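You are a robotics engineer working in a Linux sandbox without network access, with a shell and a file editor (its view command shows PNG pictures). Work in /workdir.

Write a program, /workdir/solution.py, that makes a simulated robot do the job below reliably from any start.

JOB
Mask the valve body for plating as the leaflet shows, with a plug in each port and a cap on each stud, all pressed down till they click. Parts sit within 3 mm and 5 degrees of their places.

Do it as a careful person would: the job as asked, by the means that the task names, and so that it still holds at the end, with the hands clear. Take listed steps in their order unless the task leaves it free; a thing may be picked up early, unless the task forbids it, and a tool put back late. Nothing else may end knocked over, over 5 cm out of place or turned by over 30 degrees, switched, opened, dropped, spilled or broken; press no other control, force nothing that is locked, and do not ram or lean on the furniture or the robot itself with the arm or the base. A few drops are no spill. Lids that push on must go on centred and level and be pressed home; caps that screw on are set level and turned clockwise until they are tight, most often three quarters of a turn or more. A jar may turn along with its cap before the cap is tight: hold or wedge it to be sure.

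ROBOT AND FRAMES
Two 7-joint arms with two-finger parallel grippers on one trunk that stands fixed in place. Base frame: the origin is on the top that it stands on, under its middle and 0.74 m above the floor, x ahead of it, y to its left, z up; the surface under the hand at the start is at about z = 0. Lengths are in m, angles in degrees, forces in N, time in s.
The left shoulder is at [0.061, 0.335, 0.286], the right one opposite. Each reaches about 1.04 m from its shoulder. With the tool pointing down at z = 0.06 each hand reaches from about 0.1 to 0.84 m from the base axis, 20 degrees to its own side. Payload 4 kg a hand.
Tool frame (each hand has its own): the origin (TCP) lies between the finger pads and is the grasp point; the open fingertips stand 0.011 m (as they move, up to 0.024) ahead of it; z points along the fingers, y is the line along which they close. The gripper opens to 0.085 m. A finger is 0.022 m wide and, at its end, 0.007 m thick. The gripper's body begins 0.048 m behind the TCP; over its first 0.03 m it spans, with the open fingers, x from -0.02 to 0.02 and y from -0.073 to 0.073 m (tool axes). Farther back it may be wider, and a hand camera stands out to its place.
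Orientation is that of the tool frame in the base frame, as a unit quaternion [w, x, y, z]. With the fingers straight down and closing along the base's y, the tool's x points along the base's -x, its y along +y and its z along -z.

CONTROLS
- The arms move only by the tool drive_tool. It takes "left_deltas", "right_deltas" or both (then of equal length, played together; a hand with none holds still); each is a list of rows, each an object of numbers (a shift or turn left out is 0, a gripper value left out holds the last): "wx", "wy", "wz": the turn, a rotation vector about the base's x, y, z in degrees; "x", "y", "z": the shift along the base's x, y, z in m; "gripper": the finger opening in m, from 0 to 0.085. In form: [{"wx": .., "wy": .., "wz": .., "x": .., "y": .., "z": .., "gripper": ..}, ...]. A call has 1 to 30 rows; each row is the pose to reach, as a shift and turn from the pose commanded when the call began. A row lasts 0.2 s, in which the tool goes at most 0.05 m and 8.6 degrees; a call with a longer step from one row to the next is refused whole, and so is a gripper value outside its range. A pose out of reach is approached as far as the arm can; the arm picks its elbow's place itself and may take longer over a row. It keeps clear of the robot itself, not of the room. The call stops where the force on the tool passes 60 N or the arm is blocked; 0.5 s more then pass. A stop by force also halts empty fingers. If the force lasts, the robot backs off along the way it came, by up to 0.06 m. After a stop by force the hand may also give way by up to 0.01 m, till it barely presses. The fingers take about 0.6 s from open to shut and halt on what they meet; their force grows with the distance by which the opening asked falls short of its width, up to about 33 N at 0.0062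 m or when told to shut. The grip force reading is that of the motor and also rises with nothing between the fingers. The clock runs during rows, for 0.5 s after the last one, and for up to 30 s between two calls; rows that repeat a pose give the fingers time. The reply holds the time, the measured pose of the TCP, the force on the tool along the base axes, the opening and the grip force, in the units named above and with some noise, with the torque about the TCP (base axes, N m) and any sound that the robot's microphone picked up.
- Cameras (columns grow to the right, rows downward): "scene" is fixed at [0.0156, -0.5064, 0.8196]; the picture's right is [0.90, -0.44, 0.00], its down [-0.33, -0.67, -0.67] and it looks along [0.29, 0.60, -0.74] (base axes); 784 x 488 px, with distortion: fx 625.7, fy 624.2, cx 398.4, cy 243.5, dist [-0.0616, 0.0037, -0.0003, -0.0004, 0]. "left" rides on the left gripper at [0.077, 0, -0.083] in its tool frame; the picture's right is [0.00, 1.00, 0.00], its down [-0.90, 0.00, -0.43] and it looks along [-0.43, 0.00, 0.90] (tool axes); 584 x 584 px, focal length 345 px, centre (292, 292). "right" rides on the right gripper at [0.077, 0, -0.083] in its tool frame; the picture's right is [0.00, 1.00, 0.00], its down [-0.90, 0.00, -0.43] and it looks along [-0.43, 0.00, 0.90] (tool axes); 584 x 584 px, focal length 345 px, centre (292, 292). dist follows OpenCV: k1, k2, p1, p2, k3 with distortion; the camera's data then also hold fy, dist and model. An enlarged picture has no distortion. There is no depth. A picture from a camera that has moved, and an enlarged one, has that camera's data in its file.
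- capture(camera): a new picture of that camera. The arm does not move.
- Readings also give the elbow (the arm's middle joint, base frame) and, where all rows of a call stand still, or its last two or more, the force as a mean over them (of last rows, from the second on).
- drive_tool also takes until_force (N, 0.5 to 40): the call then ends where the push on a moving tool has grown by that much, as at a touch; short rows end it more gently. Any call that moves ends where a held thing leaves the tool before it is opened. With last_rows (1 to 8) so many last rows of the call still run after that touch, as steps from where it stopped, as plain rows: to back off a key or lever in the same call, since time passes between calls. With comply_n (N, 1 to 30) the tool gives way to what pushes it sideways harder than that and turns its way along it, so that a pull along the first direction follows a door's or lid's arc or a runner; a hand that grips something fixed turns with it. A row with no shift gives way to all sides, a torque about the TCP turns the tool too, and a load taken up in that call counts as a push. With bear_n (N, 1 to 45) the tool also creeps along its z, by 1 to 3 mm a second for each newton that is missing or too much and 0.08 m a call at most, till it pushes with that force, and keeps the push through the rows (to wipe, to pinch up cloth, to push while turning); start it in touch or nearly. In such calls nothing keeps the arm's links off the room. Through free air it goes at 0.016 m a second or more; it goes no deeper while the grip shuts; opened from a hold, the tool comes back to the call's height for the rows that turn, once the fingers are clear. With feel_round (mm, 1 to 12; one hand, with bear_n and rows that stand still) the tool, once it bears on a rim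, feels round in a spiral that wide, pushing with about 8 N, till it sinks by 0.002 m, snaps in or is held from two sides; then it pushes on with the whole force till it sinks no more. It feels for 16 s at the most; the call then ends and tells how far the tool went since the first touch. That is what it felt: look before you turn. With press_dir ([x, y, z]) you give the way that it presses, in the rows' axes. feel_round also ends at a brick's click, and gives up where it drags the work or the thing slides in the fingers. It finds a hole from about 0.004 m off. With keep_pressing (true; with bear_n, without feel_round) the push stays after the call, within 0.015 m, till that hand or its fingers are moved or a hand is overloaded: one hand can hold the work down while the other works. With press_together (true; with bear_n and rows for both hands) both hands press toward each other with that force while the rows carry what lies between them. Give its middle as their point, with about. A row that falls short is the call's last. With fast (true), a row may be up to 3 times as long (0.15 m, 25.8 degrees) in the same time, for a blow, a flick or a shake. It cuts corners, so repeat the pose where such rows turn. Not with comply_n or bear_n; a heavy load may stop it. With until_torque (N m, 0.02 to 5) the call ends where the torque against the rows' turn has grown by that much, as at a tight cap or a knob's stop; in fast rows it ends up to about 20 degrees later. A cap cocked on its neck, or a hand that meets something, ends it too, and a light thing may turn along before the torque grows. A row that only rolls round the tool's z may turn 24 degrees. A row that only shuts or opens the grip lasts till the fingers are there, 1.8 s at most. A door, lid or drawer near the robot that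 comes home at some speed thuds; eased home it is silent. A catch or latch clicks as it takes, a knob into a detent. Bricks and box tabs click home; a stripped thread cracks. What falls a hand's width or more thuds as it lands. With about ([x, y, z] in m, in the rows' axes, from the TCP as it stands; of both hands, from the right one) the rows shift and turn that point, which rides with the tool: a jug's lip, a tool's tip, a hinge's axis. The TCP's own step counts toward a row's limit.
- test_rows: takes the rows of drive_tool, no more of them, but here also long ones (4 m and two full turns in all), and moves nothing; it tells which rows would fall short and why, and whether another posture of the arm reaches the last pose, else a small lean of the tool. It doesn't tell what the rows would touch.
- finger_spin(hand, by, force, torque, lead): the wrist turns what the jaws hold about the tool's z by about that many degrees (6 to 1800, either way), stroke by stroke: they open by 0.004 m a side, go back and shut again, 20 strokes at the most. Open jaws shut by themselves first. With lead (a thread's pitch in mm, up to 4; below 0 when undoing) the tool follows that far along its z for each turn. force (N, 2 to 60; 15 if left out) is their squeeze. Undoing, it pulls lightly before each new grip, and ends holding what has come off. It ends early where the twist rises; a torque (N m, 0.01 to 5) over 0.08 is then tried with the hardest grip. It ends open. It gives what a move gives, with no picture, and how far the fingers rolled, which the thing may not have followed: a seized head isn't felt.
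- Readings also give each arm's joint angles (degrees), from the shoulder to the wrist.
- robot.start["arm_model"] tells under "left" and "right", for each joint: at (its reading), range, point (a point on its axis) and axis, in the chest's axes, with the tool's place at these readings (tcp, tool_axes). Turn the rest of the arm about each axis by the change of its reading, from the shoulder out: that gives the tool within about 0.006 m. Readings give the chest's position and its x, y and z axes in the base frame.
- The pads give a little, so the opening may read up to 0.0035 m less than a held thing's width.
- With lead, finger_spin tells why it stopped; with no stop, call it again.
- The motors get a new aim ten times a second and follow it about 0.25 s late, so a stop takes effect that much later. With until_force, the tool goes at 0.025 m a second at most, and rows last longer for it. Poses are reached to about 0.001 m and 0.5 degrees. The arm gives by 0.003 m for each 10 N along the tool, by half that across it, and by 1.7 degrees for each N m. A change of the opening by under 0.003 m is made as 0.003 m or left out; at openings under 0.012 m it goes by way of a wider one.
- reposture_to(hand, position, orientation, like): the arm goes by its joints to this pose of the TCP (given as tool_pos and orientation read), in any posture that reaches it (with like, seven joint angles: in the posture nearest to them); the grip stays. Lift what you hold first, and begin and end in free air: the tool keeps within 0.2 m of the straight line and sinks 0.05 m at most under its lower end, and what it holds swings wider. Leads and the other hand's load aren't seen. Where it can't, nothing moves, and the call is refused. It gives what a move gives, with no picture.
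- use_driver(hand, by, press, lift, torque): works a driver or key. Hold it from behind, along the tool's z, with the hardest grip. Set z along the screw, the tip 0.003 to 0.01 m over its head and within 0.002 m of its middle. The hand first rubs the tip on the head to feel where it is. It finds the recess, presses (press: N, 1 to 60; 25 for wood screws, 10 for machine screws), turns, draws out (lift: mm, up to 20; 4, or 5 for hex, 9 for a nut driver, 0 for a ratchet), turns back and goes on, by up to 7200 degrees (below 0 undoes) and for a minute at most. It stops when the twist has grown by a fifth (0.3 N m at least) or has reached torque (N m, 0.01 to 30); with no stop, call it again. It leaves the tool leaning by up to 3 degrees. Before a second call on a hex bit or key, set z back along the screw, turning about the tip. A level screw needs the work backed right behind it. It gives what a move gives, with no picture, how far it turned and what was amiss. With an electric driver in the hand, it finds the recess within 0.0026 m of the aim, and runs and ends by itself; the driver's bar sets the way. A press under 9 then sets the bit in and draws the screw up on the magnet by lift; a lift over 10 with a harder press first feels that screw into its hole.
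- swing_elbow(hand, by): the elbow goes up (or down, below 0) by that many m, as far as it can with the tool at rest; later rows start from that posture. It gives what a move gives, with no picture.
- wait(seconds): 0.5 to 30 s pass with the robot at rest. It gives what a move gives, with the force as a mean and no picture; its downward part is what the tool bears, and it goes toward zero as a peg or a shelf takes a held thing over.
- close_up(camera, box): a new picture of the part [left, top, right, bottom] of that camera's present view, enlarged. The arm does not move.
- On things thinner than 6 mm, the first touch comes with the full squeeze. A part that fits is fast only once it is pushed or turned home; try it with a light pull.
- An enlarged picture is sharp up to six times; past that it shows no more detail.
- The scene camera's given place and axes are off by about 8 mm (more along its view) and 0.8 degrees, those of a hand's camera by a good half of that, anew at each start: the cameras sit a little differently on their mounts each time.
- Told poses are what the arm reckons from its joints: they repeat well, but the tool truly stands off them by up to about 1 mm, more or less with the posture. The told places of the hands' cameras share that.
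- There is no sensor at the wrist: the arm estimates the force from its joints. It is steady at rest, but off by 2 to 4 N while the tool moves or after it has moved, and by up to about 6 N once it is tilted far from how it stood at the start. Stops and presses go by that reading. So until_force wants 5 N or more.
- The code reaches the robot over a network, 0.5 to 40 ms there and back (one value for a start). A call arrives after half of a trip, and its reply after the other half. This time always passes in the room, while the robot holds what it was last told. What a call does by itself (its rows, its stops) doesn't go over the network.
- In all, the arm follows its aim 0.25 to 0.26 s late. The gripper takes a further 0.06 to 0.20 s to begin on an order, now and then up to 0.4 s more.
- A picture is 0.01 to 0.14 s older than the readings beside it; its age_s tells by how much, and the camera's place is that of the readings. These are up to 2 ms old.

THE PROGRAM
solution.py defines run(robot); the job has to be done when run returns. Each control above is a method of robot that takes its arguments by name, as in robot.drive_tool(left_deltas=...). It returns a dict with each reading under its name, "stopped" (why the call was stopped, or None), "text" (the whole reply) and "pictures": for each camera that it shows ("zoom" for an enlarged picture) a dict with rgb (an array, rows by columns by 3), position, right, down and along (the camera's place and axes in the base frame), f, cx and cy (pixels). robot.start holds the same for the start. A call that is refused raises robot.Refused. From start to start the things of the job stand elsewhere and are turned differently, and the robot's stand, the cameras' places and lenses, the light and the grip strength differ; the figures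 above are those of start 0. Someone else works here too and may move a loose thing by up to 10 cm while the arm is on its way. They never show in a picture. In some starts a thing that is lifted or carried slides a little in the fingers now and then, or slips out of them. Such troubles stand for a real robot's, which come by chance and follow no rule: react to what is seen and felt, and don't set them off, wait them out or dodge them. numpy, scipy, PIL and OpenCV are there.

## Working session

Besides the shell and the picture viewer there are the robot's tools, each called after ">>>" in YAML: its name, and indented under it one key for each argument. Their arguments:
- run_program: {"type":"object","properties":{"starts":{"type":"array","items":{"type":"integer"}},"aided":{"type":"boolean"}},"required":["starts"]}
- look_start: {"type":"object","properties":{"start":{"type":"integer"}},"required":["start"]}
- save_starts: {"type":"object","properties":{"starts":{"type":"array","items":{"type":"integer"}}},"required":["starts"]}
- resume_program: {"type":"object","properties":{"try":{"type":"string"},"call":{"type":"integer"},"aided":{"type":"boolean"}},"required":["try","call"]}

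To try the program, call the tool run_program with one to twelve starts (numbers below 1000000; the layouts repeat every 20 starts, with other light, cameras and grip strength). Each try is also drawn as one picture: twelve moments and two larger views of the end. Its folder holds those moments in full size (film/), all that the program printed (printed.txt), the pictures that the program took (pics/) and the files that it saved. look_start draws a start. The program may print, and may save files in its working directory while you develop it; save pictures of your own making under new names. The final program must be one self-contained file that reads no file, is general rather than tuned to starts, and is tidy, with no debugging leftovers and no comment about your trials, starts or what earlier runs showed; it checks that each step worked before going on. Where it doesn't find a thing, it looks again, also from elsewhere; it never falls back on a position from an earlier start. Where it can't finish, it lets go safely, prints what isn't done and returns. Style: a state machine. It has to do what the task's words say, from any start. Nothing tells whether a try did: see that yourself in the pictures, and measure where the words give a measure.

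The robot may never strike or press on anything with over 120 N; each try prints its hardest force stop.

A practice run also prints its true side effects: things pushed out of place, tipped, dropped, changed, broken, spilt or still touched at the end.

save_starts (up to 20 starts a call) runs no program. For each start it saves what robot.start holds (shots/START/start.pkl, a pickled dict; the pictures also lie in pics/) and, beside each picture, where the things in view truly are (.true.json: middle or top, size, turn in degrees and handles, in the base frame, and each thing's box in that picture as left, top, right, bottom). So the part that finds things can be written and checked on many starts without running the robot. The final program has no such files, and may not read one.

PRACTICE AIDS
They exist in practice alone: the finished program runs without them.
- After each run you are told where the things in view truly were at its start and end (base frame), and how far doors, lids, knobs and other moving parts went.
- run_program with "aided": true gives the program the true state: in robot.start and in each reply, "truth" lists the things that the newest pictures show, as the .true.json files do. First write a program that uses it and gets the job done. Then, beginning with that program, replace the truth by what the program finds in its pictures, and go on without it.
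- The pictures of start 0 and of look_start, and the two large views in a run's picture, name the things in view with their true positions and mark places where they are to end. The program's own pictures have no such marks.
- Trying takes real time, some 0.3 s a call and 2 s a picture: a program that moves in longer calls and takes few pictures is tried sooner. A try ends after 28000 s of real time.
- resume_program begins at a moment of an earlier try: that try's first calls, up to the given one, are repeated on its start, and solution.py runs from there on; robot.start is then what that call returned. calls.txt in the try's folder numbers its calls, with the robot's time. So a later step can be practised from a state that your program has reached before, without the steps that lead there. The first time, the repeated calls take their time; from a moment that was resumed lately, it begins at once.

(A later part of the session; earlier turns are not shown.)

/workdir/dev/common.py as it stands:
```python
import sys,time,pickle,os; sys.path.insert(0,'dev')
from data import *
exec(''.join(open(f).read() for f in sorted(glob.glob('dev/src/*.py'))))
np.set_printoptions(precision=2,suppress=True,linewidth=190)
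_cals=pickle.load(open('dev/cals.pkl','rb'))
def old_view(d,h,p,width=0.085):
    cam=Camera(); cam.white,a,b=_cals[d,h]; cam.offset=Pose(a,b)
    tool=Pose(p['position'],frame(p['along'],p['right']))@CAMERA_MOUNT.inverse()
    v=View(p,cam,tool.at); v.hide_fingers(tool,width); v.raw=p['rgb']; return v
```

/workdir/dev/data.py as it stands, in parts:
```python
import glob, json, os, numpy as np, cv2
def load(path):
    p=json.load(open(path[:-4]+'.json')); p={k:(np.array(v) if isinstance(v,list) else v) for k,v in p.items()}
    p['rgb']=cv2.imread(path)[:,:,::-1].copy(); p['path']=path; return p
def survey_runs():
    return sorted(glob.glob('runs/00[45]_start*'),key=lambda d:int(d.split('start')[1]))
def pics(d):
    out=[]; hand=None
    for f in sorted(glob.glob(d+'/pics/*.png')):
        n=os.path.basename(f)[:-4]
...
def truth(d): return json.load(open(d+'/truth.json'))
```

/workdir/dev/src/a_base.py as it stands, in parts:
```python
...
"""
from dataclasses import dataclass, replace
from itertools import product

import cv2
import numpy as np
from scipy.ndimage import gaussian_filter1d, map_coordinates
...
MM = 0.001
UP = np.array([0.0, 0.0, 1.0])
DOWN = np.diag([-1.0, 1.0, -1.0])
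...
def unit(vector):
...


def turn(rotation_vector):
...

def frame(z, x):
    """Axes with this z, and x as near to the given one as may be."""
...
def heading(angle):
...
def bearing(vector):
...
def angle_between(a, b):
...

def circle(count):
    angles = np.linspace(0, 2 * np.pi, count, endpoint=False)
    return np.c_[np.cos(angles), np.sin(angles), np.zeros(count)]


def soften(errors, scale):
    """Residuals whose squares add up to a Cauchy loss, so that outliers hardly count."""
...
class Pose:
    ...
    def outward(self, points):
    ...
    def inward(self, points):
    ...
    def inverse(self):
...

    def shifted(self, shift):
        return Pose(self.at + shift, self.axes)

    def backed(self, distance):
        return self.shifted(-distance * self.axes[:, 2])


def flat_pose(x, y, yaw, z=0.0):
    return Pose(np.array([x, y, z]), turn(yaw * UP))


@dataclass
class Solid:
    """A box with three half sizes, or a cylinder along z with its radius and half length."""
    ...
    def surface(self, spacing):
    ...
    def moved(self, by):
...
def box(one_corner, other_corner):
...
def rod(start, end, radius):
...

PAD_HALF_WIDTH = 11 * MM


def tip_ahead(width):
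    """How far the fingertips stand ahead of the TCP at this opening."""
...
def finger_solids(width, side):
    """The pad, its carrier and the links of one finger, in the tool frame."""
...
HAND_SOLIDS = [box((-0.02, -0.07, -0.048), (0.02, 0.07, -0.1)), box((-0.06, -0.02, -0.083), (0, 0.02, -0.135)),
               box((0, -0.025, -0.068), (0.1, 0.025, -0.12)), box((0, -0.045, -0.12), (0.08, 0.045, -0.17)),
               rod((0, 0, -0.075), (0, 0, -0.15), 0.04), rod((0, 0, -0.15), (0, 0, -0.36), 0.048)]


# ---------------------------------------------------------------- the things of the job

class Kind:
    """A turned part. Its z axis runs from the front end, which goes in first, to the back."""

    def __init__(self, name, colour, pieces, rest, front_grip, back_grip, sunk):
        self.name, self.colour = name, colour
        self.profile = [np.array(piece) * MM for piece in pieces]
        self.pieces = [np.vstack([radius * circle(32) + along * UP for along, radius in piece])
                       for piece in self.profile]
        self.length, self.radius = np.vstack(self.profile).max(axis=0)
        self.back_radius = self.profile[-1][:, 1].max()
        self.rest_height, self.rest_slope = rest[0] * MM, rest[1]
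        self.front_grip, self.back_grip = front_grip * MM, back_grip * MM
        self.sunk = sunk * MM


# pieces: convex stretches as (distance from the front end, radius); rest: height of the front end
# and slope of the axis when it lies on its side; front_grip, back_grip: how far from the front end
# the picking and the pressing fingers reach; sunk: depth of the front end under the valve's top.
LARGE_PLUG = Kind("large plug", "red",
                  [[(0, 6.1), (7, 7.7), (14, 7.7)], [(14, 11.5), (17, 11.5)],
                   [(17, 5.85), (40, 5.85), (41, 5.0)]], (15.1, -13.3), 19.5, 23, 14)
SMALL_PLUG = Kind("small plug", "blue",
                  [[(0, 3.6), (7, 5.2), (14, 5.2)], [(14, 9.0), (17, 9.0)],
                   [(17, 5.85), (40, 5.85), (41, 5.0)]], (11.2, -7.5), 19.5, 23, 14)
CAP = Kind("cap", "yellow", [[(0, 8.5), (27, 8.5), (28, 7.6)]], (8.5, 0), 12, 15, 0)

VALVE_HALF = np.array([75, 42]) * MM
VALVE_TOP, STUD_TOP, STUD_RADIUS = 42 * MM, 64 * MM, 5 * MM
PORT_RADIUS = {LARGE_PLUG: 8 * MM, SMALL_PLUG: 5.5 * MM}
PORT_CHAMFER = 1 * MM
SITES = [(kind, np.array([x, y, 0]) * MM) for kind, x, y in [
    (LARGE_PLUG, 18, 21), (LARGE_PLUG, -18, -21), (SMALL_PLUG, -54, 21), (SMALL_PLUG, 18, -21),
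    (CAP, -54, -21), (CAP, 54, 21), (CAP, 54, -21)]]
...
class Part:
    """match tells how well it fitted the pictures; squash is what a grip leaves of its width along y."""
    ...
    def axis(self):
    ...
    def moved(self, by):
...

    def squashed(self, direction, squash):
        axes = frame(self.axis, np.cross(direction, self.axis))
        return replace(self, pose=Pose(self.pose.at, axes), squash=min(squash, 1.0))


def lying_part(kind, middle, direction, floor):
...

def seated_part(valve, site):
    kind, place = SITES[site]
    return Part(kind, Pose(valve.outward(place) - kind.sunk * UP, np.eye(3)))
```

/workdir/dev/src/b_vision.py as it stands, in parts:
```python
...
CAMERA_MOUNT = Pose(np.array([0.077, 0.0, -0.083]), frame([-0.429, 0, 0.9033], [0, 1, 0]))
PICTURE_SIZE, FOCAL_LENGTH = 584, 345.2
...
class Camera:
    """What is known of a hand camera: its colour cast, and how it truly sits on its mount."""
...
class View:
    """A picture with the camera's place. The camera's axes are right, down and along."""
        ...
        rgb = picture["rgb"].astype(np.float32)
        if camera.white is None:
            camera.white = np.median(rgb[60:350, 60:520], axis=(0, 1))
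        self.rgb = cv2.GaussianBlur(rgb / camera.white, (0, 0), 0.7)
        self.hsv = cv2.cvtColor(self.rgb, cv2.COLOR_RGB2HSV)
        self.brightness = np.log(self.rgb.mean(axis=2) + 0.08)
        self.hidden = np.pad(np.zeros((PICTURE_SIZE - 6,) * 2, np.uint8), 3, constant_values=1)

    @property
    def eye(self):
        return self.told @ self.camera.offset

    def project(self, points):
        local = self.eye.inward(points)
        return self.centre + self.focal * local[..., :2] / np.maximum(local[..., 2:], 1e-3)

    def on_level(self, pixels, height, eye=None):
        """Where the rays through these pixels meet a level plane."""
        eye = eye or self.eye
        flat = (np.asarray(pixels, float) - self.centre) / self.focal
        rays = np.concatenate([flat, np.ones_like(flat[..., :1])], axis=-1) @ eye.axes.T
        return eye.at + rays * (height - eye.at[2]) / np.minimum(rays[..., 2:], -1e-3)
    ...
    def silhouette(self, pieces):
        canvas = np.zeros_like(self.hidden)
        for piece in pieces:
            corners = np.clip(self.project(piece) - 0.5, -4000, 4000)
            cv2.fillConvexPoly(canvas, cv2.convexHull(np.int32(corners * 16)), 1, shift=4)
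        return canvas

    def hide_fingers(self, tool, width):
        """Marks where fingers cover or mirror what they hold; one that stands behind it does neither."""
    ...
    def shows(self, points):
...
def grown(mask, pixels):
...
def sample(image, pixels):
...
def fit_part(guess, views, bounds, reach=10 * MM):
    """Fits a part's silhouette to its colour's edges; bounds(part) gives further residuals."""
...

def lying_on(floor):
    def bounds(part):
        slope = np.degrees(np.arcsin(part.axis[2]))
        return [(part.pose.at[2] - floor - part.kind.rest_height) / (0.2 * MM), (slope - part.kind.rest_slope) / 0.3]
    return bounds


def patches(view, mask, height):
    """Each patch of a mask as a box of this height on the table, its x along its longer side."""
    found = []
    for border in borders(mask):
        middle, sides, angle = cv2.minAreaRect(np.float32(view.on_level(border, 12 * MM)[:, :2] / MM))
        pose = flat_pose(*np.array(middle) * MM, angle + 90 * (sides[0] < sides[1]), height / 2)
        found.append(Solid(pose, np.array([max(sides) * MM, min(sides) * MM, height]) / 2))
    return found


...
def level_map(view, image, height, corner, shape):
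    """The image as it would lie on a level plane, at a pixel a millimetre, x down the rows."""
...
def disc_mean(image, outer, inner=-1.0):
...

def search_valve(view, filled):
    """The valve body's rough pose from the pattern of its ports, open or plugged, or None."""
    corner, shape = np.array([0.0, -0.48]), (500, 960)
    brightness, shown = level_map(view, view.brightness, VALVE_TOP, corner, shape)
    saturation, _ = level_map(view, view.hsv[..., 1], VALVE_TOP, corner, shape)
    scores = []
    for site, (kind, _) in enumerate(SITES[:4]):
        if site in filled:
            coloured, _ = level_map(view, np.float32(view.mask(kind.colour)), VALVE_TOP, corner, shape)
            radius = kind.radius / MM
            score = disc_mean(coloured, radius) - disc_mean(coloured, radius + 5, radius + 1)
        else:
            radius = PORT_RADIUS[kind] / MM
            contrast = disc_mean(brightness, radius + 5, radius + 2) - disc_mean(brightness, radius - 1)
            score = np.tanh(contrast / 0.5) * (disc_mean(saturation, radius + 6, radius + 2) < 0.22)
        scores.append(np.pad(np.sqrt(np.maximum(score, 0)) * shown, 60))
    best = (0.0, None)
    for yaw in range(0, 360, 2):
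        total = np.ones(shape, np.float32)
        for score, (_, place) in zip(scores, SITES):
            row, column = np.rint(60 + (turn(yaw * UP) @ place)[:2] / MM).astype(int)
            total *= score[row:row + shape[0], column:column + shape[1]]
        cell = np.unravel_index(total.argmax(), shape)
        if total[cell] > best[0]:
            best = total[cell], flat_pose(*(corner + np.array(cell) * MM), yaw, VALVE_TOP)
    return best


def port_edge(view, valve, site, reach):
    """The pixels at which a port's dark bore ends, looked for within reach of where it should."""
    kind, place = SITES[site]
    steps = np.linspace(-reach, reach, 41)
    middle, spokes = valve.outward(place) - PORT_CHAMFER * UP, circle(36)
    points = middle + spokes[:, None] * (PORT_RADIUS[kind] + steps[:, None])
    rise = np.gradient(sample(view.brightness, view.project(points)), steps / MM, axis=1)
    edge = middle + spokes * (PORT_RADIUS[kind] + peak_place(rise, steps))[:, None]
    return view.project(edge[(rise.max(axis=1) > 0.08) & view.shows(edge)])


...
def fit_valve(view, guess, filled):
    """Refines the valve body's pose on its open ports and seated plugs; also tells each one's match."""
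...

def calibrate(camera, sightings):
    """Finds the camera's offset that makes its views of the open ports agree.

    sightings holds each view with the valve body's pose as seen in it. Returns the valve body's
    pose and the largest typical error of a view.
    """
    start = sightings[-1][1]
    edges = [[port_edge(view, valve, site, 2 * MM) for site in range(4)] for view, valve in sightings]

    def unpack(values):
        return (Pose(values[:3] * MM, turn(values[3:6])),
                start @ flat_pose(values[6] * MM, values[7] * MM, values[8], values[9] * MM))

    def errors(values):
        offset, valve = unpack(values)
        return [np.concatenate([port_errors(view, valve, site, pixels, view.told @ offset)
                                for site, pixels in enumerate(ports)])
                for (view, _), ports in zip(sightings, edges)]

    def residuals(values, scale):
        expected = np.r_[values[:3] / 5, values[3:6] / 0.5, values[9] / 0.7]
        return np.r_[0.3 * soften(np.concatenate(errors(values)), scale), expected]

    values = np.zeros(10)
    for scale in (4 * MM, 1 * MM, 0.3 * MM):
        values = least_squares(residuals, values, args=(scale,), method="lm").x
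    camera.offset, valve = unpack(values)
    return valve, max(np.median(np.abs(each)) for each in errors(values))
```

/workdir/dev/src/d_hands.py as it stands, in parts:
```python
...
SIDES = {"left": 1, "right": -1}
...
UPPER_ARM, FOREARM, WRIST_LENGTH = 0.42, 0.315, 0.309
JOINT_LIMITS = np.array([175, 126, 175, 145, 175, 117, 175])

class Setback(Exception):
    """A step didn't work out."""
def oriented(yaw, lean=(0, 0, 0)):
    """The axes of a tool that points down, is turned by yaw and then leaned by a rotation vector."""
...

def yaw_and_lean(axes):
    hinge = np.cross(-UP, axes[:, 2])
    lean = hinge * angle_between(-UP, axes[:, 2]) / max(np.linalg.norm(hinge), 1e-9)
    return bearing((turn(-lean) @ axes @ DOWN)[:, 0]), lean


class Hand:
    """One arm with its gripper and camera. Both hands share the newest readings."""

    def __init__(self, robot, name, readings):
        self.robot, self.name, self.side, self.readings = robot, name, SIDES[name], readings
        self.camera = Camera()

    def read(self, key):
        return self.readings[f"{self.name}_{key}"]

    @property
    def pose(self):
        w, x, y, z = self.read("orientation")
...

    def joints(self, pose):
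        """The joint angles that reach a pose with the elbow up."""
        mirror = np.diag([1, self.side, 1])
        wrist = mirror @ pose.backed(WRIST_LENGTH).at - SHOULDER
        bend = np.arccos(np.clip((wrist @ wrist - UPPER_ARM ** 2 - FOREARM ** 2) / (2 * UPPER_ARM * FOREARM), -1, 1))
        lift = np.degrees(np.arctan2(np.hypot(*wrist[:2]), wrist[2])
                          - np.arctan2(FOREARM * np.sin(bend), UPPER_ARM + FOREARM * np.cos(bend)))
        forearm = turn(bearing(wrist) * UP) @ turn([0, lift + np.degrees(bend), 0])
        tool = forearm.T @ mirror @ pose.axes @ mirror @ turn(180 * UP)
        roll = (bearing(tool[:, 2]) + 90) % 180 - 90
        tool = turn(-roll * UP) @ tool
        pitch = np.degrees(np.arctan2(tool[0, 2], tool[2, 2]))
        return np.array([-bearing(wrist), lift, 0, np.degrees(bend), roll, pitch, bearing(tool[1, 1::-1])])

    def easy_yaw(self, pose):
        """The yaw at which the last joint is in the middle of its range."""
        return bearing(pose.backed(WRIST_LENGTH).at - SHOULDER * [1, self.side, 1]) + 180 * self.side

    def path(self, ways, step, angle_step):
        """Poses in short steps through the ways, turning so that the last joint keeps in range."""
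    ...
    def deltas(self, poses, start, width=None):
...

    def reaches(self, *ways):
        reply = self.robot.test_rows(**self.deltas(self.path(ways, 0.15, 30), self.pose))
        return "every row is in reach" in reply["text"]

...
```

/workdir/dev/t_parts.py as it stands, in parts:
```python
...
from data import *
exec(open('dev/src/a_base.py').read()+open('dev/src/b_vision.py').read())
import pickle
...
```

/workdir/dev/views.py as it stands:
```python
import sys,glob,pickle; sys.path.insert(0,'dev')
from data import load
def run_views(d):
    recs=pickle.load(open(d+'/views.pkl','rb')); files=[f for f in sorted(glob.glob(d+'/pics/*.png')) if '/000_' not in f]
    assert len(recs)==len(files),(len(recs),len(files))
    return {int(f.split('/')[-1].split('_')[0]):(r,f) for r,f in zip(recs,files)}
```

```bash
cd /workdir && python3 - <<'E'
import json,glob,numpy as np
for s in range(20):
    T={}
    for f in glob.glob(f'shots/{s}/pics/*.true.json'):
        j=json.load(open(f)); j=j if isinstance(j,list) else j.get('things',j)
        for t in j: T[(t['name'],tuple(t['centre']))]=t
    for d in glob.glob(f'runs/00[45]_start{s}'):
        for t in json.load(open(d+'/truth.json')): T[(t['name'],tuple(t['centre']))]=t
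    out=[]
    for t in T.values():
        if 'masking' in t['name'] and 'leaflet' not in t['name']:
            out.append('%s(%.2f,%.2f,z%.0f,t%d)'%(t['name'][0].upper(),*t['centre'][:2],t['centre'][2]*1e3,t['tilt']))
    v=[t for t in T.values() if t['name']=='valve body']
    print(s,'V',v[0]['centre'][:2] if v else None,v[0]['yaw'] if v else None,' '.join(out))
E
```

```text
0 V [0.173, -0.079] 45.0 L(0.33,-0.01,z10,t104) L(0.19,0.17,z10,t104) S(0.30,0.17,z8,t97) S(0.41,-0.07,z8,t97) M(0.22,0.04,z9,t90) M(0.34,-0.07,z9,t90) M(0.27,0.03,z9,t90)
1 V [0.26, -0.01] -90.0 L(0.14,-0.01,z10,t104) S(0.11,0.07,z9,t98) S(0.17,-0.06,z8,t97) M(0.28,-0.16,z9,t90) M(0.18,-0.20,z9,t90) M(0.33,0.04,z9,t90) L(0.16,0.22,z10,t104)
2 V [0.237, -0.123] -52.0 L(0.05,-0.14,z10,t104) L(0.07,0.14,z10,t104) S(0.24,0.11,z9,t98) S(0.31,0.15,z9,t98) M(0.35,-0.28,z9,t90) M(0.13,-0.12,z9,t90) M(0.26,-0.33,z9,t90)
3 V [0.18, -0.081] 18.0 L(0.36,-0.10,z10,t104) L(0.09,0.09,z10,t104) S(0.16,0.08,z8,t97) S(0.25,0.19,z8,t97) M(0.35,-0.30,z9,t90) M(0.21,-0.27,z9,t90) M(0.30,0.01,z9,t90)
4 V [0.26, -0.06] -90.0 L(0.10,-0.09,z10,t104) L(0.34,0.05,z10,t104) S(0.34,0.00,z9,t98) S(0.35,-0.12,z8,t97) M(0.38,-0.17,z9,t90) M(0.38,-0.04,z9,t90) M(0.19,-0.05,z9,t90)
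5 V [0.26, 0.04] -90.0 L(0.35,-0.01,z10,t104) L(0.14,-0.03,z10,t104) S(0.40,-0.09,z8,t97) S(0.35,0.06,z8,t97) M(0.18,0.09,z9,t90) M(0.18,-0.17,z9,t90) M(0.36,-0.21,z9,t90)
6 V [0.287, 0.094] -143.0 L(0.07,0.23,z10,t104) L(0.20,0.35,z10,t104) S(0.12,0.14,z9,t98) S(0.33,-0.04,z8,t97) M(0.10,-0.10,z9,t90) M(0.15,0.04,z9,t90) M(0.14,-0.14,z9,t90)
7 V [0.294, -0.057] 178.0 L(0.34,0.14,z10,t104) L(0.43,-0.31,z10,t103) S(0.15,0.03,z8,t97) S(0.13,-0.15,z9,t98) M(0.20,-0.15,z9,t90) M(0.21,-0.35,z9,t90) M(0.34,-0.17,z9,t90)
8 V [0.31, -0.002] -145.0 L(0.19,0.14,z10,t104) L(0.39,0.16,z10,t103) S(0.20,0.02,z8,t97) S(0.32,0.12,z8,t97) M(0.29,-0.21,z8,t90) M(0.15,-0.16,z8,t90) M(0.27,0.15,z9,t90)
9 V [0.239, 0.07] -2.0 L(0.34,-0.05,z10,t104) L(0.02,0.12,z10,t103) S(0.12,0.02,z9,t98) S(0.32,0.16,z8,t97) M(0.18,-0.17,z9,t90) M(0.28,-0.17,z9,t90) M(0.09,0.14,z9,t90)
10 V [0.214, 0.047] 175.0 L(0.41,0.18,z10,t104) L(0.20,0.16,z10,t104) S(0.20,0.33,z8,t97) S(0.31,0.18,z8,t97) M(0.28,-0.14,z9,t90) M(0.19,-0.04,z9,t90) M(0.33,0.00,z9,t90)
11 V [0.286, -0.063] -176.0 L(0.32,0.02,z10,t103) L(0.36,-0.15,z10,t104) S(0.27,0.19,z8,t97) S(0.34,0.20,z8,t97) M(0.16,-0.28,z9,t90) M(0.41,-0.06,z9,t90) M(0.16,-0.17,z9,t90)
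12 V [0.19, -0.083] -2.0 L(0.36,-0.18,z10,t103) L(0.01,0.10,z10,t103) S(0.30,-0.05,z8,t97) S(0.30,-0.00,z9,t98) M(0.33,-0.11,z9,t90) M(0.30,-0.16,z9,t90) M(0.11,-0.21,z9,t90)
13 V [0.159, -0.003] 151.0 L(0.29,0.06,z10,t103) L(0.35,-0.04,z10,t103) S(0.14,0.25,z9,t98) S(0.24,0.25,z9,t98) M(0.13,-0.15,z9,t90) M(0.30,-0.04,z9,t90) M(0.35,-0.18,z9,t90)
14 V [0.326, -0.023] -20.0 L(0.08,-0.05,z10,t104) L(0.34,0.14,z10,t103) S(0.42,-0.17,z9,t98) S(0.27,0.18,z8,t97) M(0.17,-0.19,z9,t90) M(0.37,-0.27,z9,t90) M(0.19,-0.07,z9,t90)
15 V [0.204, -0.072] 110.0 L(0.34,-0.09,z10,t104) L(0.41,-0.18,z10,t104) S(0.33,-0.14,z8,t97) S(0.30,0.19,z8,t97) M(0.15,-0.22,z9,t90) M(0.35,0.01,z9,t90) M(0.39,0.04,z9,t90)
16 V [0.273, 0.01] -88.0 L(0.15,-0.12,z10,t104) L(0.21,0.31,z10,t104) S(0.36,0.03,z9,t98) S(0.13,0.17,z8,t97) M(0.25,-0.17,z9,t90) M(0.38,-0.09,z9,t90) M(0.15,0.09,z9,t90)
17 V [0.229, -0.295] -180.0 L(0.23,0.27,z10,t103) L(0.12,0.00,z10,t103) S(0.18,0.08,z8,t97) S(0.21,0.01,z8,t97) M(0.28,0.04,z9,t90) M(0.34,-0.21,z9,t90) M(0.20,-0.02,z9,t90)
18 V [0.321, 0.077] -177.0 L(0.21,0.16,z10,t104) L(0.34,-0.08,z10,t103) S(0.17,0.02,z9,t98) S(0.10,0.01,z8,t97) M(0.32,-0.01,z9,t90) M(0.20,-0.08,z9,t90) M(0.13,-0.09,z23,t90)
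19 V [0.335, -0.15] -96.0 L(0.09,0.05,z10,t103) L(0.16,-0.21,z10,t104) S(0.32,0.14,z8,t97) S(0.39,0.02,z8,t97) M(0.17,-0.08,z9,t90) M(0.23,-0.29,z23,t90) M(0.19,-0.02,z9,t90)
```

```bash
cd /workdir && cat dev/t_hand.py | head -60; grep -h TEST runs/00[456]*/log.txt | cut -c1-420 | sort | uniq | head -12; tail -32 runs/008_start0/log.txt | grep -v '^\(left\|right\|chest\)' | cut -c1-150 | head -20; cat runs/008_start0/printed.txt | head; head -c 1500 runs/008_start0/calls.txt
```

```text
import sys; sys.path.insert(0,'dev')
from views import *
exec(''.join(open(f'dev/src/{n}.py').read() for n in ('a_base','b_vision','d_hands')))
np.set_printoptions(precision=2,suppress=True,linewidth=190)
V=run_views('runs/008_start0')
def mk(n):
    r,f=V[n]; p=load(f); cam=Camera(); cam.white=r['white']; cam.offset=Pose(*r['off']); v=View(p,cam); v.raw=p['rgb']
    H={name:Hand(None,name,r['rd']) for name in SIDES}
    for h in H.values():
        if np.linalg.norm(h.pose.at-v.eye.at)<0.25: v.hide_fingers(h.pose,h.width)
    return v,H
def draw(v,part):
    im=(255*(v.raw[:,:,::-1]/255.)**.55).astype(np.uint8); im[v.hidden>0]=im[v.hidden>0]*0.8+40
    b,_=cv2.findContours(v.paint(np.zeros_like(v.hidden),part.pieces),cv2.RETR_EXTERNAL,cv2.CHAIN_APPROX_NONE); cv2.drawContours(im,b,-1,(255,255,255),1)
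    for x,y in v.outline(part.kind.colour,part.middle,0.035): im[int(y),int(x)]=(0,255,0)
    return im[60:500,120:470]
def near(guess,shift,tilt):
    def b(p): l=p.moved(guess.pose.inverse()); return np.r_[(p.middle-guess.middle)/shift,np.degrees(l.axis[:2])/[tilt,0.5]]
    return b
keys=sorted(V); z=[k for k in keys if k>60]; ims=[]
for i,(kind,hA) in enumerate([(LARGE_PLUG,([8.95,-.11,12.9],[-.97,0,.23])),(SMALL_PLUG,([9.14,-.18,15.9],[-.99,0,.12])),(CAP,([1.11,-.29,18.1],[-1,0,0]))]):
    k=z[14*i:14*i+14]; row=[]
    for who,ns in (('left',[k[2]]),('left',[k[3],k[4]]),('right',[k[7],k[8]]),('right',[k[8]]),('right',[k[10]])):
        vs=[mk(n) for n in ns]; tool=vs[0][1][who].pose; w=vs[0][1][who].width; vs=[v for v,_ in vs]
        g=Part(kind,Pose(np.array(hA[0])*MM,frame_round(hA[1])) if who=='left' else Pose((kind.back_grip+.0245)*UP,frame_round(-UP))).moved(tool).squashed(tool.axes[:,1],w/2/(kind.radius if who=='left' else kind.back_radius))
        f=fit_part(g,vs,near(g,1*MM,2)); l=f.moved(tool.inverse()); print(kind.name,who,ns,'%.2f'%f.match,l.pose.at*1e3,l.axis)
        if ns!=[k[8]]: row+=[draw(v,f) for v in vs]
    ims.append(np.hstack(row))
cv2.imwrite('dev/a.png',np.vstack(ims))
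9 above 7.3 [ 1.35 -0.12] [0.3, 2.9, 0.6] 0.0168 []
10 above 5.4 [1.05 0.18] [2.0, 1.4, 2.5] 0.0168 []
11 above 5.1 [1.15 0.18] [0.1, 1.3, 7.3] 0.0168 []
12 above 4.1 [1.65 0.08] [0.4, 1.8, 7.2] 0.0168 ['heard: snap']
13 above 4.1 [1.55 0.18] [1.4, -0.6, 12.5] 0.0168 []
14 above 4.0 [1.65 0.18] [0.8, -1.6, 18.2] 0.0168 []
15 above 3.9 [1.65 0.08] [1.0, -1.4, 22.6] 0.0168 []
16 above 1.9 [1.75 0.08] [1.7, -1.7, 24.9] 0.0168 []
17 above 0.3 [1.65 0.08] [1.5, -2.7, 24.0] 0.0168 []
t: 363.3
['stopped', 'text', 't', 'left_tool_pos', 'left_orientation', 'left_force', 'left_torque', 'left_gripper_width', 'left_grasp_force', 'left_joint angle
unload right t 364.2 p [0.1958, -0.025, 0.0803] q [65.1, 25.6, -1.6, 125.6, 2.9, 28.7, -3.2] F [3.0, 1.2, 5.3] w 0.0168 g 33.4
park right t 376.2 p [0.1798, -0.6302, 0.3401] q [-62.5, 1.8, 6.1, 98.6, -0.1, 79.6, 0.6] F [-1.1, 0.5, 0.9] w 0.0288 g 0.1
1 1.4 s drive_tool
2 6.2 s reposture_to
3 9.7 s reposture_to
4 13.3 s reposture_to
5 14.4 s drive_tool
6 17.8 s reposture_to
7 20.6 s reposture_to
8 23.6 s reposture_to
9 26.6 s reposture_to
10 29.8 s reposture_to
11 33.6 s reposture_to
12 33.6 s capture
13 33.7 s test_rows
14 37.1 s reposture_to
15 37.1 s close_up
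16 37.6 s test_rows
17 40.8 s reposture_to
18 40.8 s close_up
19 41.2 s test_rows
20 46.6 s reposture_to
21 46.6 s close_up
22 47.1 s test_rows
23 52.5 s reposture_to
24 52.5 s close_up
25 57.2 s reposture_to
26 60.4 s reposture_to
27 63.4 s reposture_to
28 66.5 s reposture_to
29 70.4 s reposture_to
30 70.4 s capture
31 70.5 s test_rows
32 72.4 s reposture_to
33 74.2 s reposture_to
34 74.2 s close_up
35 74.7 s test_rows
36 77.1 s reposture_to
37 77.1 s close_up
38 77.5 s test_rows
39 82.9 s reposture_to
40 82.9 s close_up
41 83.4 s test_rows
42 88.8 s reposture_to
43 88.8 s close_up
44 91.5 s reposture_to
45 96.0 s reposture_to
46 98.4 s reposture_to
47 101.2 s reposture_to
48 104.4 s reposture_to
49 108.1 s reposture_to
50 108.1 s close_up
51 114.4 s reposture_to
52 115.9 s drive_tool
53 115.9 s close_up
54 116.9 s drive_tool
55 117.8 s drive_tool
56 118.8 s drive_tool
57 119.7 s drive_tool
58 121.6 s drive_tool
59 122.7 s drive_tool
60 124.4 s drive_tool
61 124.5 s close_up
62 128.2 s reposture_to
63 131.0 s reposture_to
64 132.2 s drive_tool
65 134.3 s reposture_to
66 136.8 s reposture_to
67 138.7 s reposture_to
68 140.0 s drive_tool
69 140.0 s close_up
70 140.1
```

```bash
cd /workdir && python3 - <<'E'
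exec(open('dev/common.py').read())
ims=[]
for s,c in [(18,(0.13,-0.09)),(18,(0.2,-0.08)),(18,(0.21,0.16)),(19,(0.23,-0.29)),(14,(0.34,0.14)),(8,(0.27,0.15)),(7,(0.43,-0.31)),(12,(0.01,0.10))]:
    d=glob.glob(f'runs/005_start{s}')[0]
    vs=[old_view(d,h,p) for h,z,p in pics(d) if not z]
    v=min(vs,key=lambda v:np.linalg.norm(v.eye.at[:2]-c)+(0 if v.shows(np.r_[c,0.01]) else 1))
    im=np.dstack([level_map(v,v.raw[...,k].astype(np.float32),0.012,np.array(c)-0.07,(140,140))[0] for k in (2,1,0)])
    ims.append(cv2.resize(np.uint8(np.clip(im*1.3,0,255))[::-1,::-1],None,fx=3,fy=3,interpolation=cv2.INTER_CUBIC))
cv2.imwrite('dev/a.png',np.vstack([np.hstack(ims[:4]),np.hstack(ims[4:])]))
E
```

```text
(no output)
```

View /workdir/dev/a.png

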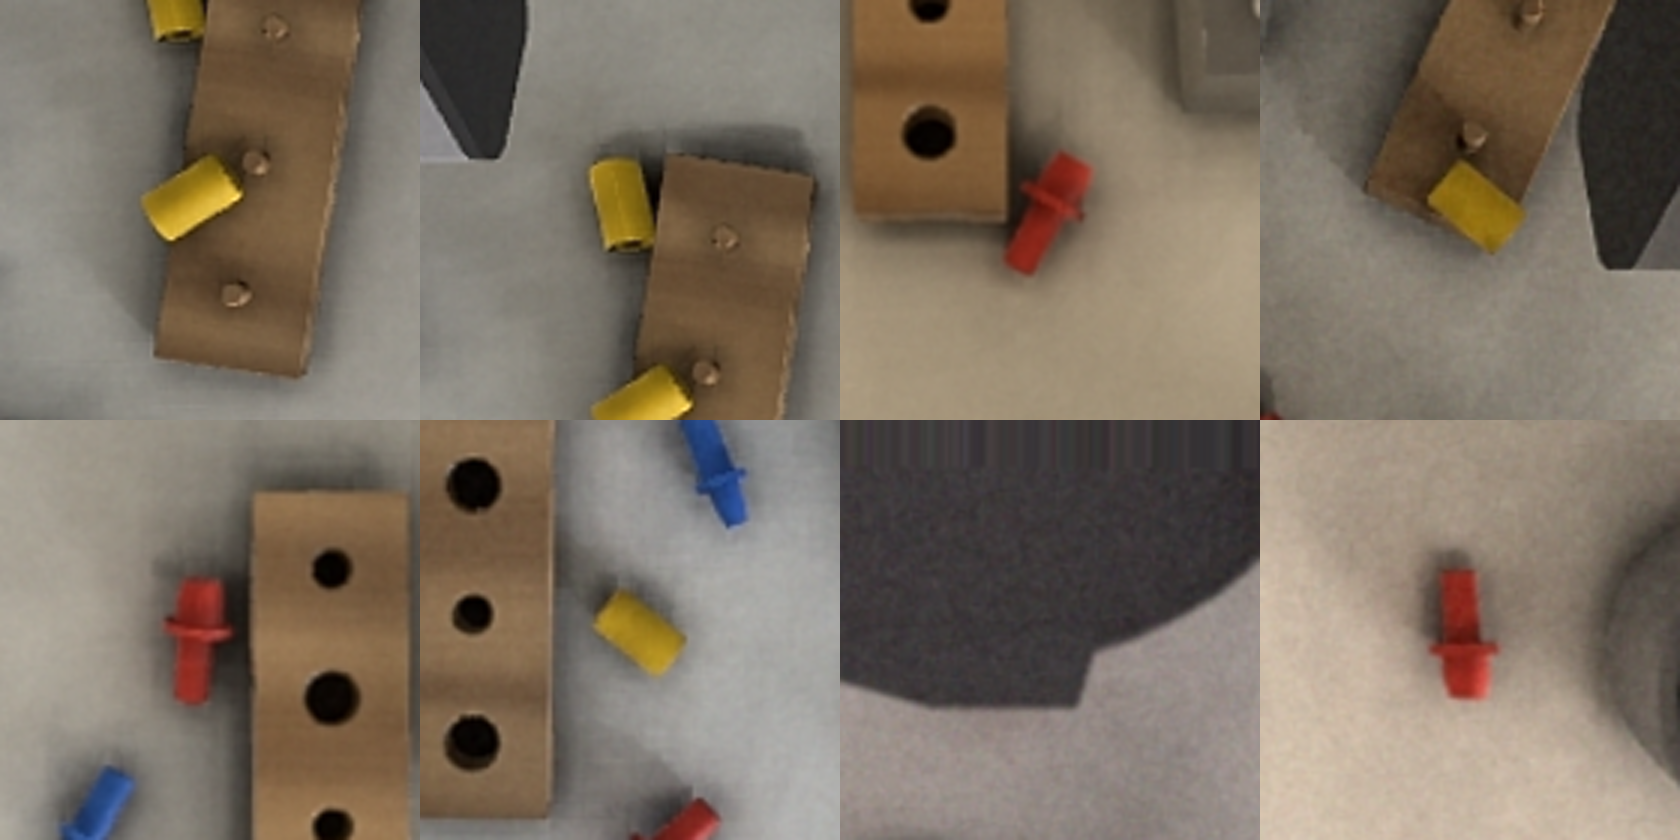

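```bash
cd /workdir && cp -r dev/src dev/src_old && python3 - <<'E'
p='dev/src/a_base.py'; s=open(p).read()
s=s.replace("from dataclasses import dataclass, replace\nfrom itertools import product\n","from dataclasses import dataclass, replace\nfrom enum import Enum, auto\nfrom functools import lru_cache\nfrom itertools import product\n")
s=s.replace("""def circle(count):""","""def apart(a, b):
    \"\"\"The distance between two points as seen from above.\"\"\"
    return np.linalg.norm(a[:2] - b[:2])


def circle(count):""")
s=s.replace("""        return self.shifted(-distance * self.axes[:, 2])
""","""        return self.shifted(-distance * self.axes[:, 2])

    def raised(self, height):
        return self.shifted(height * UP)

    def is_near(self, other, distance, angle):
        return (np.linalg.norm(self.at - other.at) < distance
                and np.trace(self.axes.T @ other.axes) > 1 + 2 * np.cos(np.radians(angle)))
""")
s=s.replace("""PAD_HALF_WIDTH = 11 * MM
""","""PAD_HALF_WIDTH, PAD_THICKNESS, FULL_OPENING = 11 * MM, 7.5 * MM, 85 * MM
""")
s=s.replace("""               rod((0, 0, -0.075), (0, 0, -0.15), 0.04), rod((0, 0, -0.15), (0, 0, -0.36), 0.048)]

""","""               rod((0, 0, -0.075), (0, 0, -0.15), 0.04), rod((0, 0, -0.15), (0, 0, -0.36), 0.048)]


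@lru_cache(maxsize=None)
def gripper_points(millimetres):
    \"\"\"Points on the gripper at this opening, and the margin that each of them should keep.\"\"\"
    groups = [(solid.surface(15 * MM), 10 * MM) for solid in HAND_SOLIDS]
    for side in (-1, 1):
        solids = finger_solids(millimetres * MM, side)
        groups += [(solid.surface(4 * MM), 1.5 * MM) for solid in solids[:2]]
        groups += [(solid.surface(7 * MM), 3 * MM) for solid in solids[2:]]
    return (np.vstack([points for points, _ in groups]),
            np.concatenate([np.full(len(points), margin) for points, margin in groups]))


def clearance(tool, width, solids):
    \"\"\"By how much the gripper keeps more than its margins from the solids.\"\"\"
    points, margins = gripper_points(round(width / MM))
    points = tool.outward(points)
    return min((solid.distance(points) - margins).min() for solid in solids)

""")
a=s.index('class Kind:'); b=s.index('VALVE_HALF =')
s=s[:a]+'''class Kind:
    """A turned part. Its z axis runs from the front end, which goes in first, to the back.

    All is given in mm from the front end. pieces: its convex stretches, as (place, radius);
    waists: where it may be pinched, the best first; rest: the height of the front end and the
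    slope of the axis when it lies on its side; back_grip: where the pressing fingers end; sunk: how
    far it ends under the valve's top; stroke: how far it goes in; force: what presses it home.
    """

    def __init__(self, name, colour, pieces, waists, rest, back_grip, sunk, stroke, force):
        self.name, self.colour, self.force = name, colour, force
        self.profile = [np.array(piece) * MM for piece in pieces]
        self.pieces = [np.vstack([radius * circle(32) + along * UP for along, radius in piece])
                       for piece in self.profile]
        self.length, self.radius = np.vstack(self.profile).max(axis=0)
        self.back_width = 2 * self.profile[-1][:, 1].max()
        self.waists = [(along * MM, 2 * np.interp(along * MM, *np.vstack(self.profile).T)) for along in waists]
        self.rest_height, self.rest_slope = rest[0] * MM, rest[1]
        self.back_grip, self.sunk, self.stroke = back_grip * MM, sunk * MM, stroke * MM


HANDLE = [(17, 5.85), (40, 5.85), (41, 5.0)]
LARGE_PLUG = Kind("large plug", "red", [[(0, 6.1), (7, 7.7), (14, 7.7)], [(14, 11.5), (17, 11.5)], HANDLE],
                  waists=(15.5, 33, 7), rest=(15.1, -13.3), back_grip=23, sunk=14, stroke=14, force=32)
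SMALL_PLUG = Kind("small plug", "blue", [[(0, 3.6), (7, 5.2), (14, 5.2)], [(14, 9.0), (17, 9.0)], HANDLE],
                  waists=(15.5, 33, 7), rest=(11.2, -7.5), back_grip=23, sunk=14, stroke=14, force=32)
CAP = Kind("cap", "yellow", [[(0, 8.5), (27, 8.5), (28, 7.6)]],
           waists=(5, 14, 23), rest=(8.5, 0), back_grip=15, sunk=0, stroke=22, force=20)

'''+s[b:]
s=s.replace("""    @property
    def solids(self):""","""    @property
    def lowest(self):
        return np.vstack(self.pieces)[:, 2].min()

    @property
    def solids(self):""")
s=s.replace("""    def squashed(self, direction""","""    def shifted(self, shift):
        return replace(self, pose=self.pose.shifted(shift))

    def turned_round(self):
        return replace(self, pose=Pose(self.pose.outward(self.kind.length * UP), self.pose.axes @ DOWN))

    def squashed(self, direction""")
s=s.replace("""def seated_part(valve, site):""","""def standing_part(kind, middle, floor):
    return Part(kind, Pose(np.r_[middle[:2], floor], np.eye(3)))


def seated_part(valve, site):""")
open(p,'w').write(s)

p='dev/src/b_vision.py'; s=open(p).read()
s=s.replace("""        for piece in pieces:
            corners = np.clip(self.project(piece) - 0.5, -4000, 4000)
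            cv2.fillConvexPoly(canvas, cv2.convexHull(np.int32(corners * 16)), 1, shift=4)
        return canvas
""","""        for piece in pieces:
            corners = self.project(piece[self.eye.inward(piece)[:, 2] > 0.02]) - 0.5
            if len(corners):
                cv2.fillConvexPoly(canvas, cv2.convexHull(np.int32(corners * 16)), 1, shift=4)
        return canvas
""")
a=s.index('def lying_on(floor):'); b=s.index('def patches(')
s=s[:a]+'''def slope_of(part):
    return np.degrees(np.arcsin(part.axis[2]))


def as_high_as(expected, give=0.2 * MM):
    """Bounds for a part that may have turned and moved on what it rests on."""
    return lambda part: [(part.middle[2] - expected.middle[2]) / give, (slope_of(part) - slope_of(expected)) / 0.5]


def sloping_like(expected):
    """Loose bounds for a part at any height, which may also lean on something."""
    return lambda part: soften(np.array([slope_of(part) - slope_of(expected)]), 1.0)


def gripped_like(expected):
    """Bounds for a part between the pads: it may slide and swing, but hardly along its y."""
    def bounds(part):
        shift = (part.middle - expected.middle) @ expected.pose.axes
        swing = np.degrees(part.axis @ expected.pose.axes)[:2]
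        return np.r_[shift / np.array([0.8, 0.6, 1.2]) / MM, swing / [2.0, 0.5]]
    return bounds


def likeliest_lying(kind, views, spot):
    """The lying part near a spot whose shape from above best covers its colour in all views."""
    corner, masks, best = spot[:2] - 30 * MM, [np.float32(view.mask(kind.colour)) for view in views], (-1.0, None)
    for floor in np.arange(0, 0.05, 0.007):
        coloured = np.mean([level_map(view, mask, floor + 9 * MM, corner - 25 * MM, (111, 111))[0]
                            for view, mask in zip(views, masks)], axis=0)
        for direction in range(0, 360, 15):
            stamp = np.zeros((55, 55), np.uint8)
            for piece in lying_part(kind, np.zeros(3), direction, 0).pieces:
                cv2.fillConvexPoly(stamp, cv2.convexHull(np.int32((piece[:, 1::-1] / MM + 27) * 16)), 1, shift=4)
            ring = grown(stamp, 2) - stamp
            scores = cv2.filter2D(coloured, -1, stamp / stamp.sum() - 0.4 * ring / ring.sum())[25:-25, 25:-25]
            cell = np.unravel_index(scores.argmax(), scores.shape)
            if scores[cell] > best[0]:
                best = scores[cell], lying_part(kind, np.r_[corner + np.array(cell) * MM, 0], direction, floor)
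    return best[1]


def find_part(kind, views, spot):
    """The part near a spot, from two views: lying either way round, or standing on either end."""
    lying = likeliest_lying(kind, views, spot)
    standing = standing_part(kind, lying.middle, lying.lowest)
    guesses = [lying, lying_part(kind, lying.middle, bearing(-lying.axis), lying.lowest),
               standing, standing.turned_round()]
    part = max((fit_part(guess, views, sloping_like(guess)) for guess in guesses), key=lambda fit: fit.match)
    return part.shifted(-part.lowest * UP) if part.lowest < 4 * MM else part


def shows_closed_end(view, cap):
    """Whether the end that should be the cap's open one is plain to see, and has no bore."""
    if angle_between(view.eye.at - cap.pose.at, -cap.axis) > 78:
        return False
    bore, rim = (view.project(cap.pose.outward(radius * MM * circle(24))) for radius in (3, 7))
    return (sample(view.mask(CAP.colour), bore).mean() > 0.7
            and np.median(sample(view.brightness, bore)) > np.median(sample(view.brightness, rim)) - 0.12)


'''+s[b:]
a=s.index('def search_valve('); b=s.index('def port_edge(')
s=s[:a]+'''def search_valve(view):
    """The valve body's rough pose from the pattern of its ports, open or plugged, or None."""
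    corner, shape = np.array([0.0, -0.48]), (500, 960)
    brightness, shown = level_map(view, view.brightness, VALVE_TOP, corner, shape)
    saturation, _ = level_map(view, view.hsv[..., 1], VALVE_TOP, corner, shape)
    scores = {}
    for kind, bore in PORT_RADIUS.items():
        bore, flange = bore / MM, kind.radius / MM
        contrast = disc_mean(brightness, bore + 5, bore + 2) - disc_mean(brightness, bore - 1)
        is_open = np.tanh(contrast / 0.5) * (disc_mean(saturation, bore + 6, bore + 2) < 0.22)
        coloured, _ = level_map(view, np.float32(view.mask(kind.colour)), VALVE_TOP, corner, shape)
        plugged = disc_mean(coloured, flange) - disc_mean(coloured, flange + 5, flange + 1)
        scores[kind] = np.pad(np.sqrt(np.maximum(np.maximum(is_open, plugged), 0)) * shown, 60)
    best = (0.45, None)
    for yaw in range(0, 360, 2):
        total = np.ones(shape, np.float32)
        for kind, place in SITES[:4]:
            row, column = np.rint(60 + (turn(yaw * UP) @ place)[:2] / MM).astype(int)
            total *= scores[kind][row:row + shape[0], column:column + shape[1]]
        cell = np.unravel_index(total.argmax(), shape)
        if total[cell] > best[0]:
            best = total[cell], flat_pose(*(corner + np.array(cell) * MM), yaw, VALVE_TOP)
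    return best[1]


'''+s[b:]
s=s.replace("""def calibrate(camera, sightings):""",'''def covered(view, valve, site):
    """The share of a seated part's silhouette that has the part's colour."""
    part = seated_part(valve, site)
    pieces = [np.maximum(piece, [-np.inf, -np.inf, valve.at[2]]) for piece in part.pieces]
    inside = (view.silhouette(pieces) > 0) & (view.hidden == 0)
    return view.mask(part.kind.colour)[inside].mean() if inside.any() else None


def calibrate(camera, sightings):''')
open(p,'w').write(s)
E
cat > dev/src/c_room.py <<'E'

# ---------------------------------------------------------------- the room

# The mast's foot, bracket, plate and pole, and the columns of the arms.
ROBOT_SOLIDS = [rod((0, 0, 0), (0, 0, 0.045), 0.049), box((-0.04, -0.032, 0), (0.04, 0.032, 0.09)),
                box((-0.1, -0.028, 0.085), (0.076, 0.028, 0.112)), rod((-0.022, 0, 0.085), (-0.2, 0, 0.7), 0.02),
                rod((0.06, 0.33, 0), (0.06, 0.33, 0.75), 0.05), rod((0.06, -0.33, 0), (0.06, -0.33, 0.75), 0.05)]
TABLE_MIDDLE = np.array([0.27, 0.0, 0.0])
LEAFLET_WIDTH, LEAFLET_LEAN = 0.42, 28
BOARD_HEIGHT, TRAY_HEIGHT, TRAY_LEAST_WIDTH = 24 * MM, 38 * MM, 80 * MM
PEG_PITCH, PEG_RADIUS = 44 * MM, 4.5 * MM


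def leaflet_solid(foot, right, left):
    """A slab that leans back from its foot, with these ends."""
    return box((0, right, 0), (0.2, left, 0.31)).moved(foot @ Pose(np.zeros(3), turn([0, LEAFLET_LEAN, 0])))


def find_leaflet(views):
    """The leaflet from its foot, the nearest long and crisp step from the table up to white, or None."""
    corner, shape, window = np.array([0.3, -0.48]), (300, 960), int(LEAFLET_WIDTH / MM)
    steps = np.zeros(shape, np.float32)
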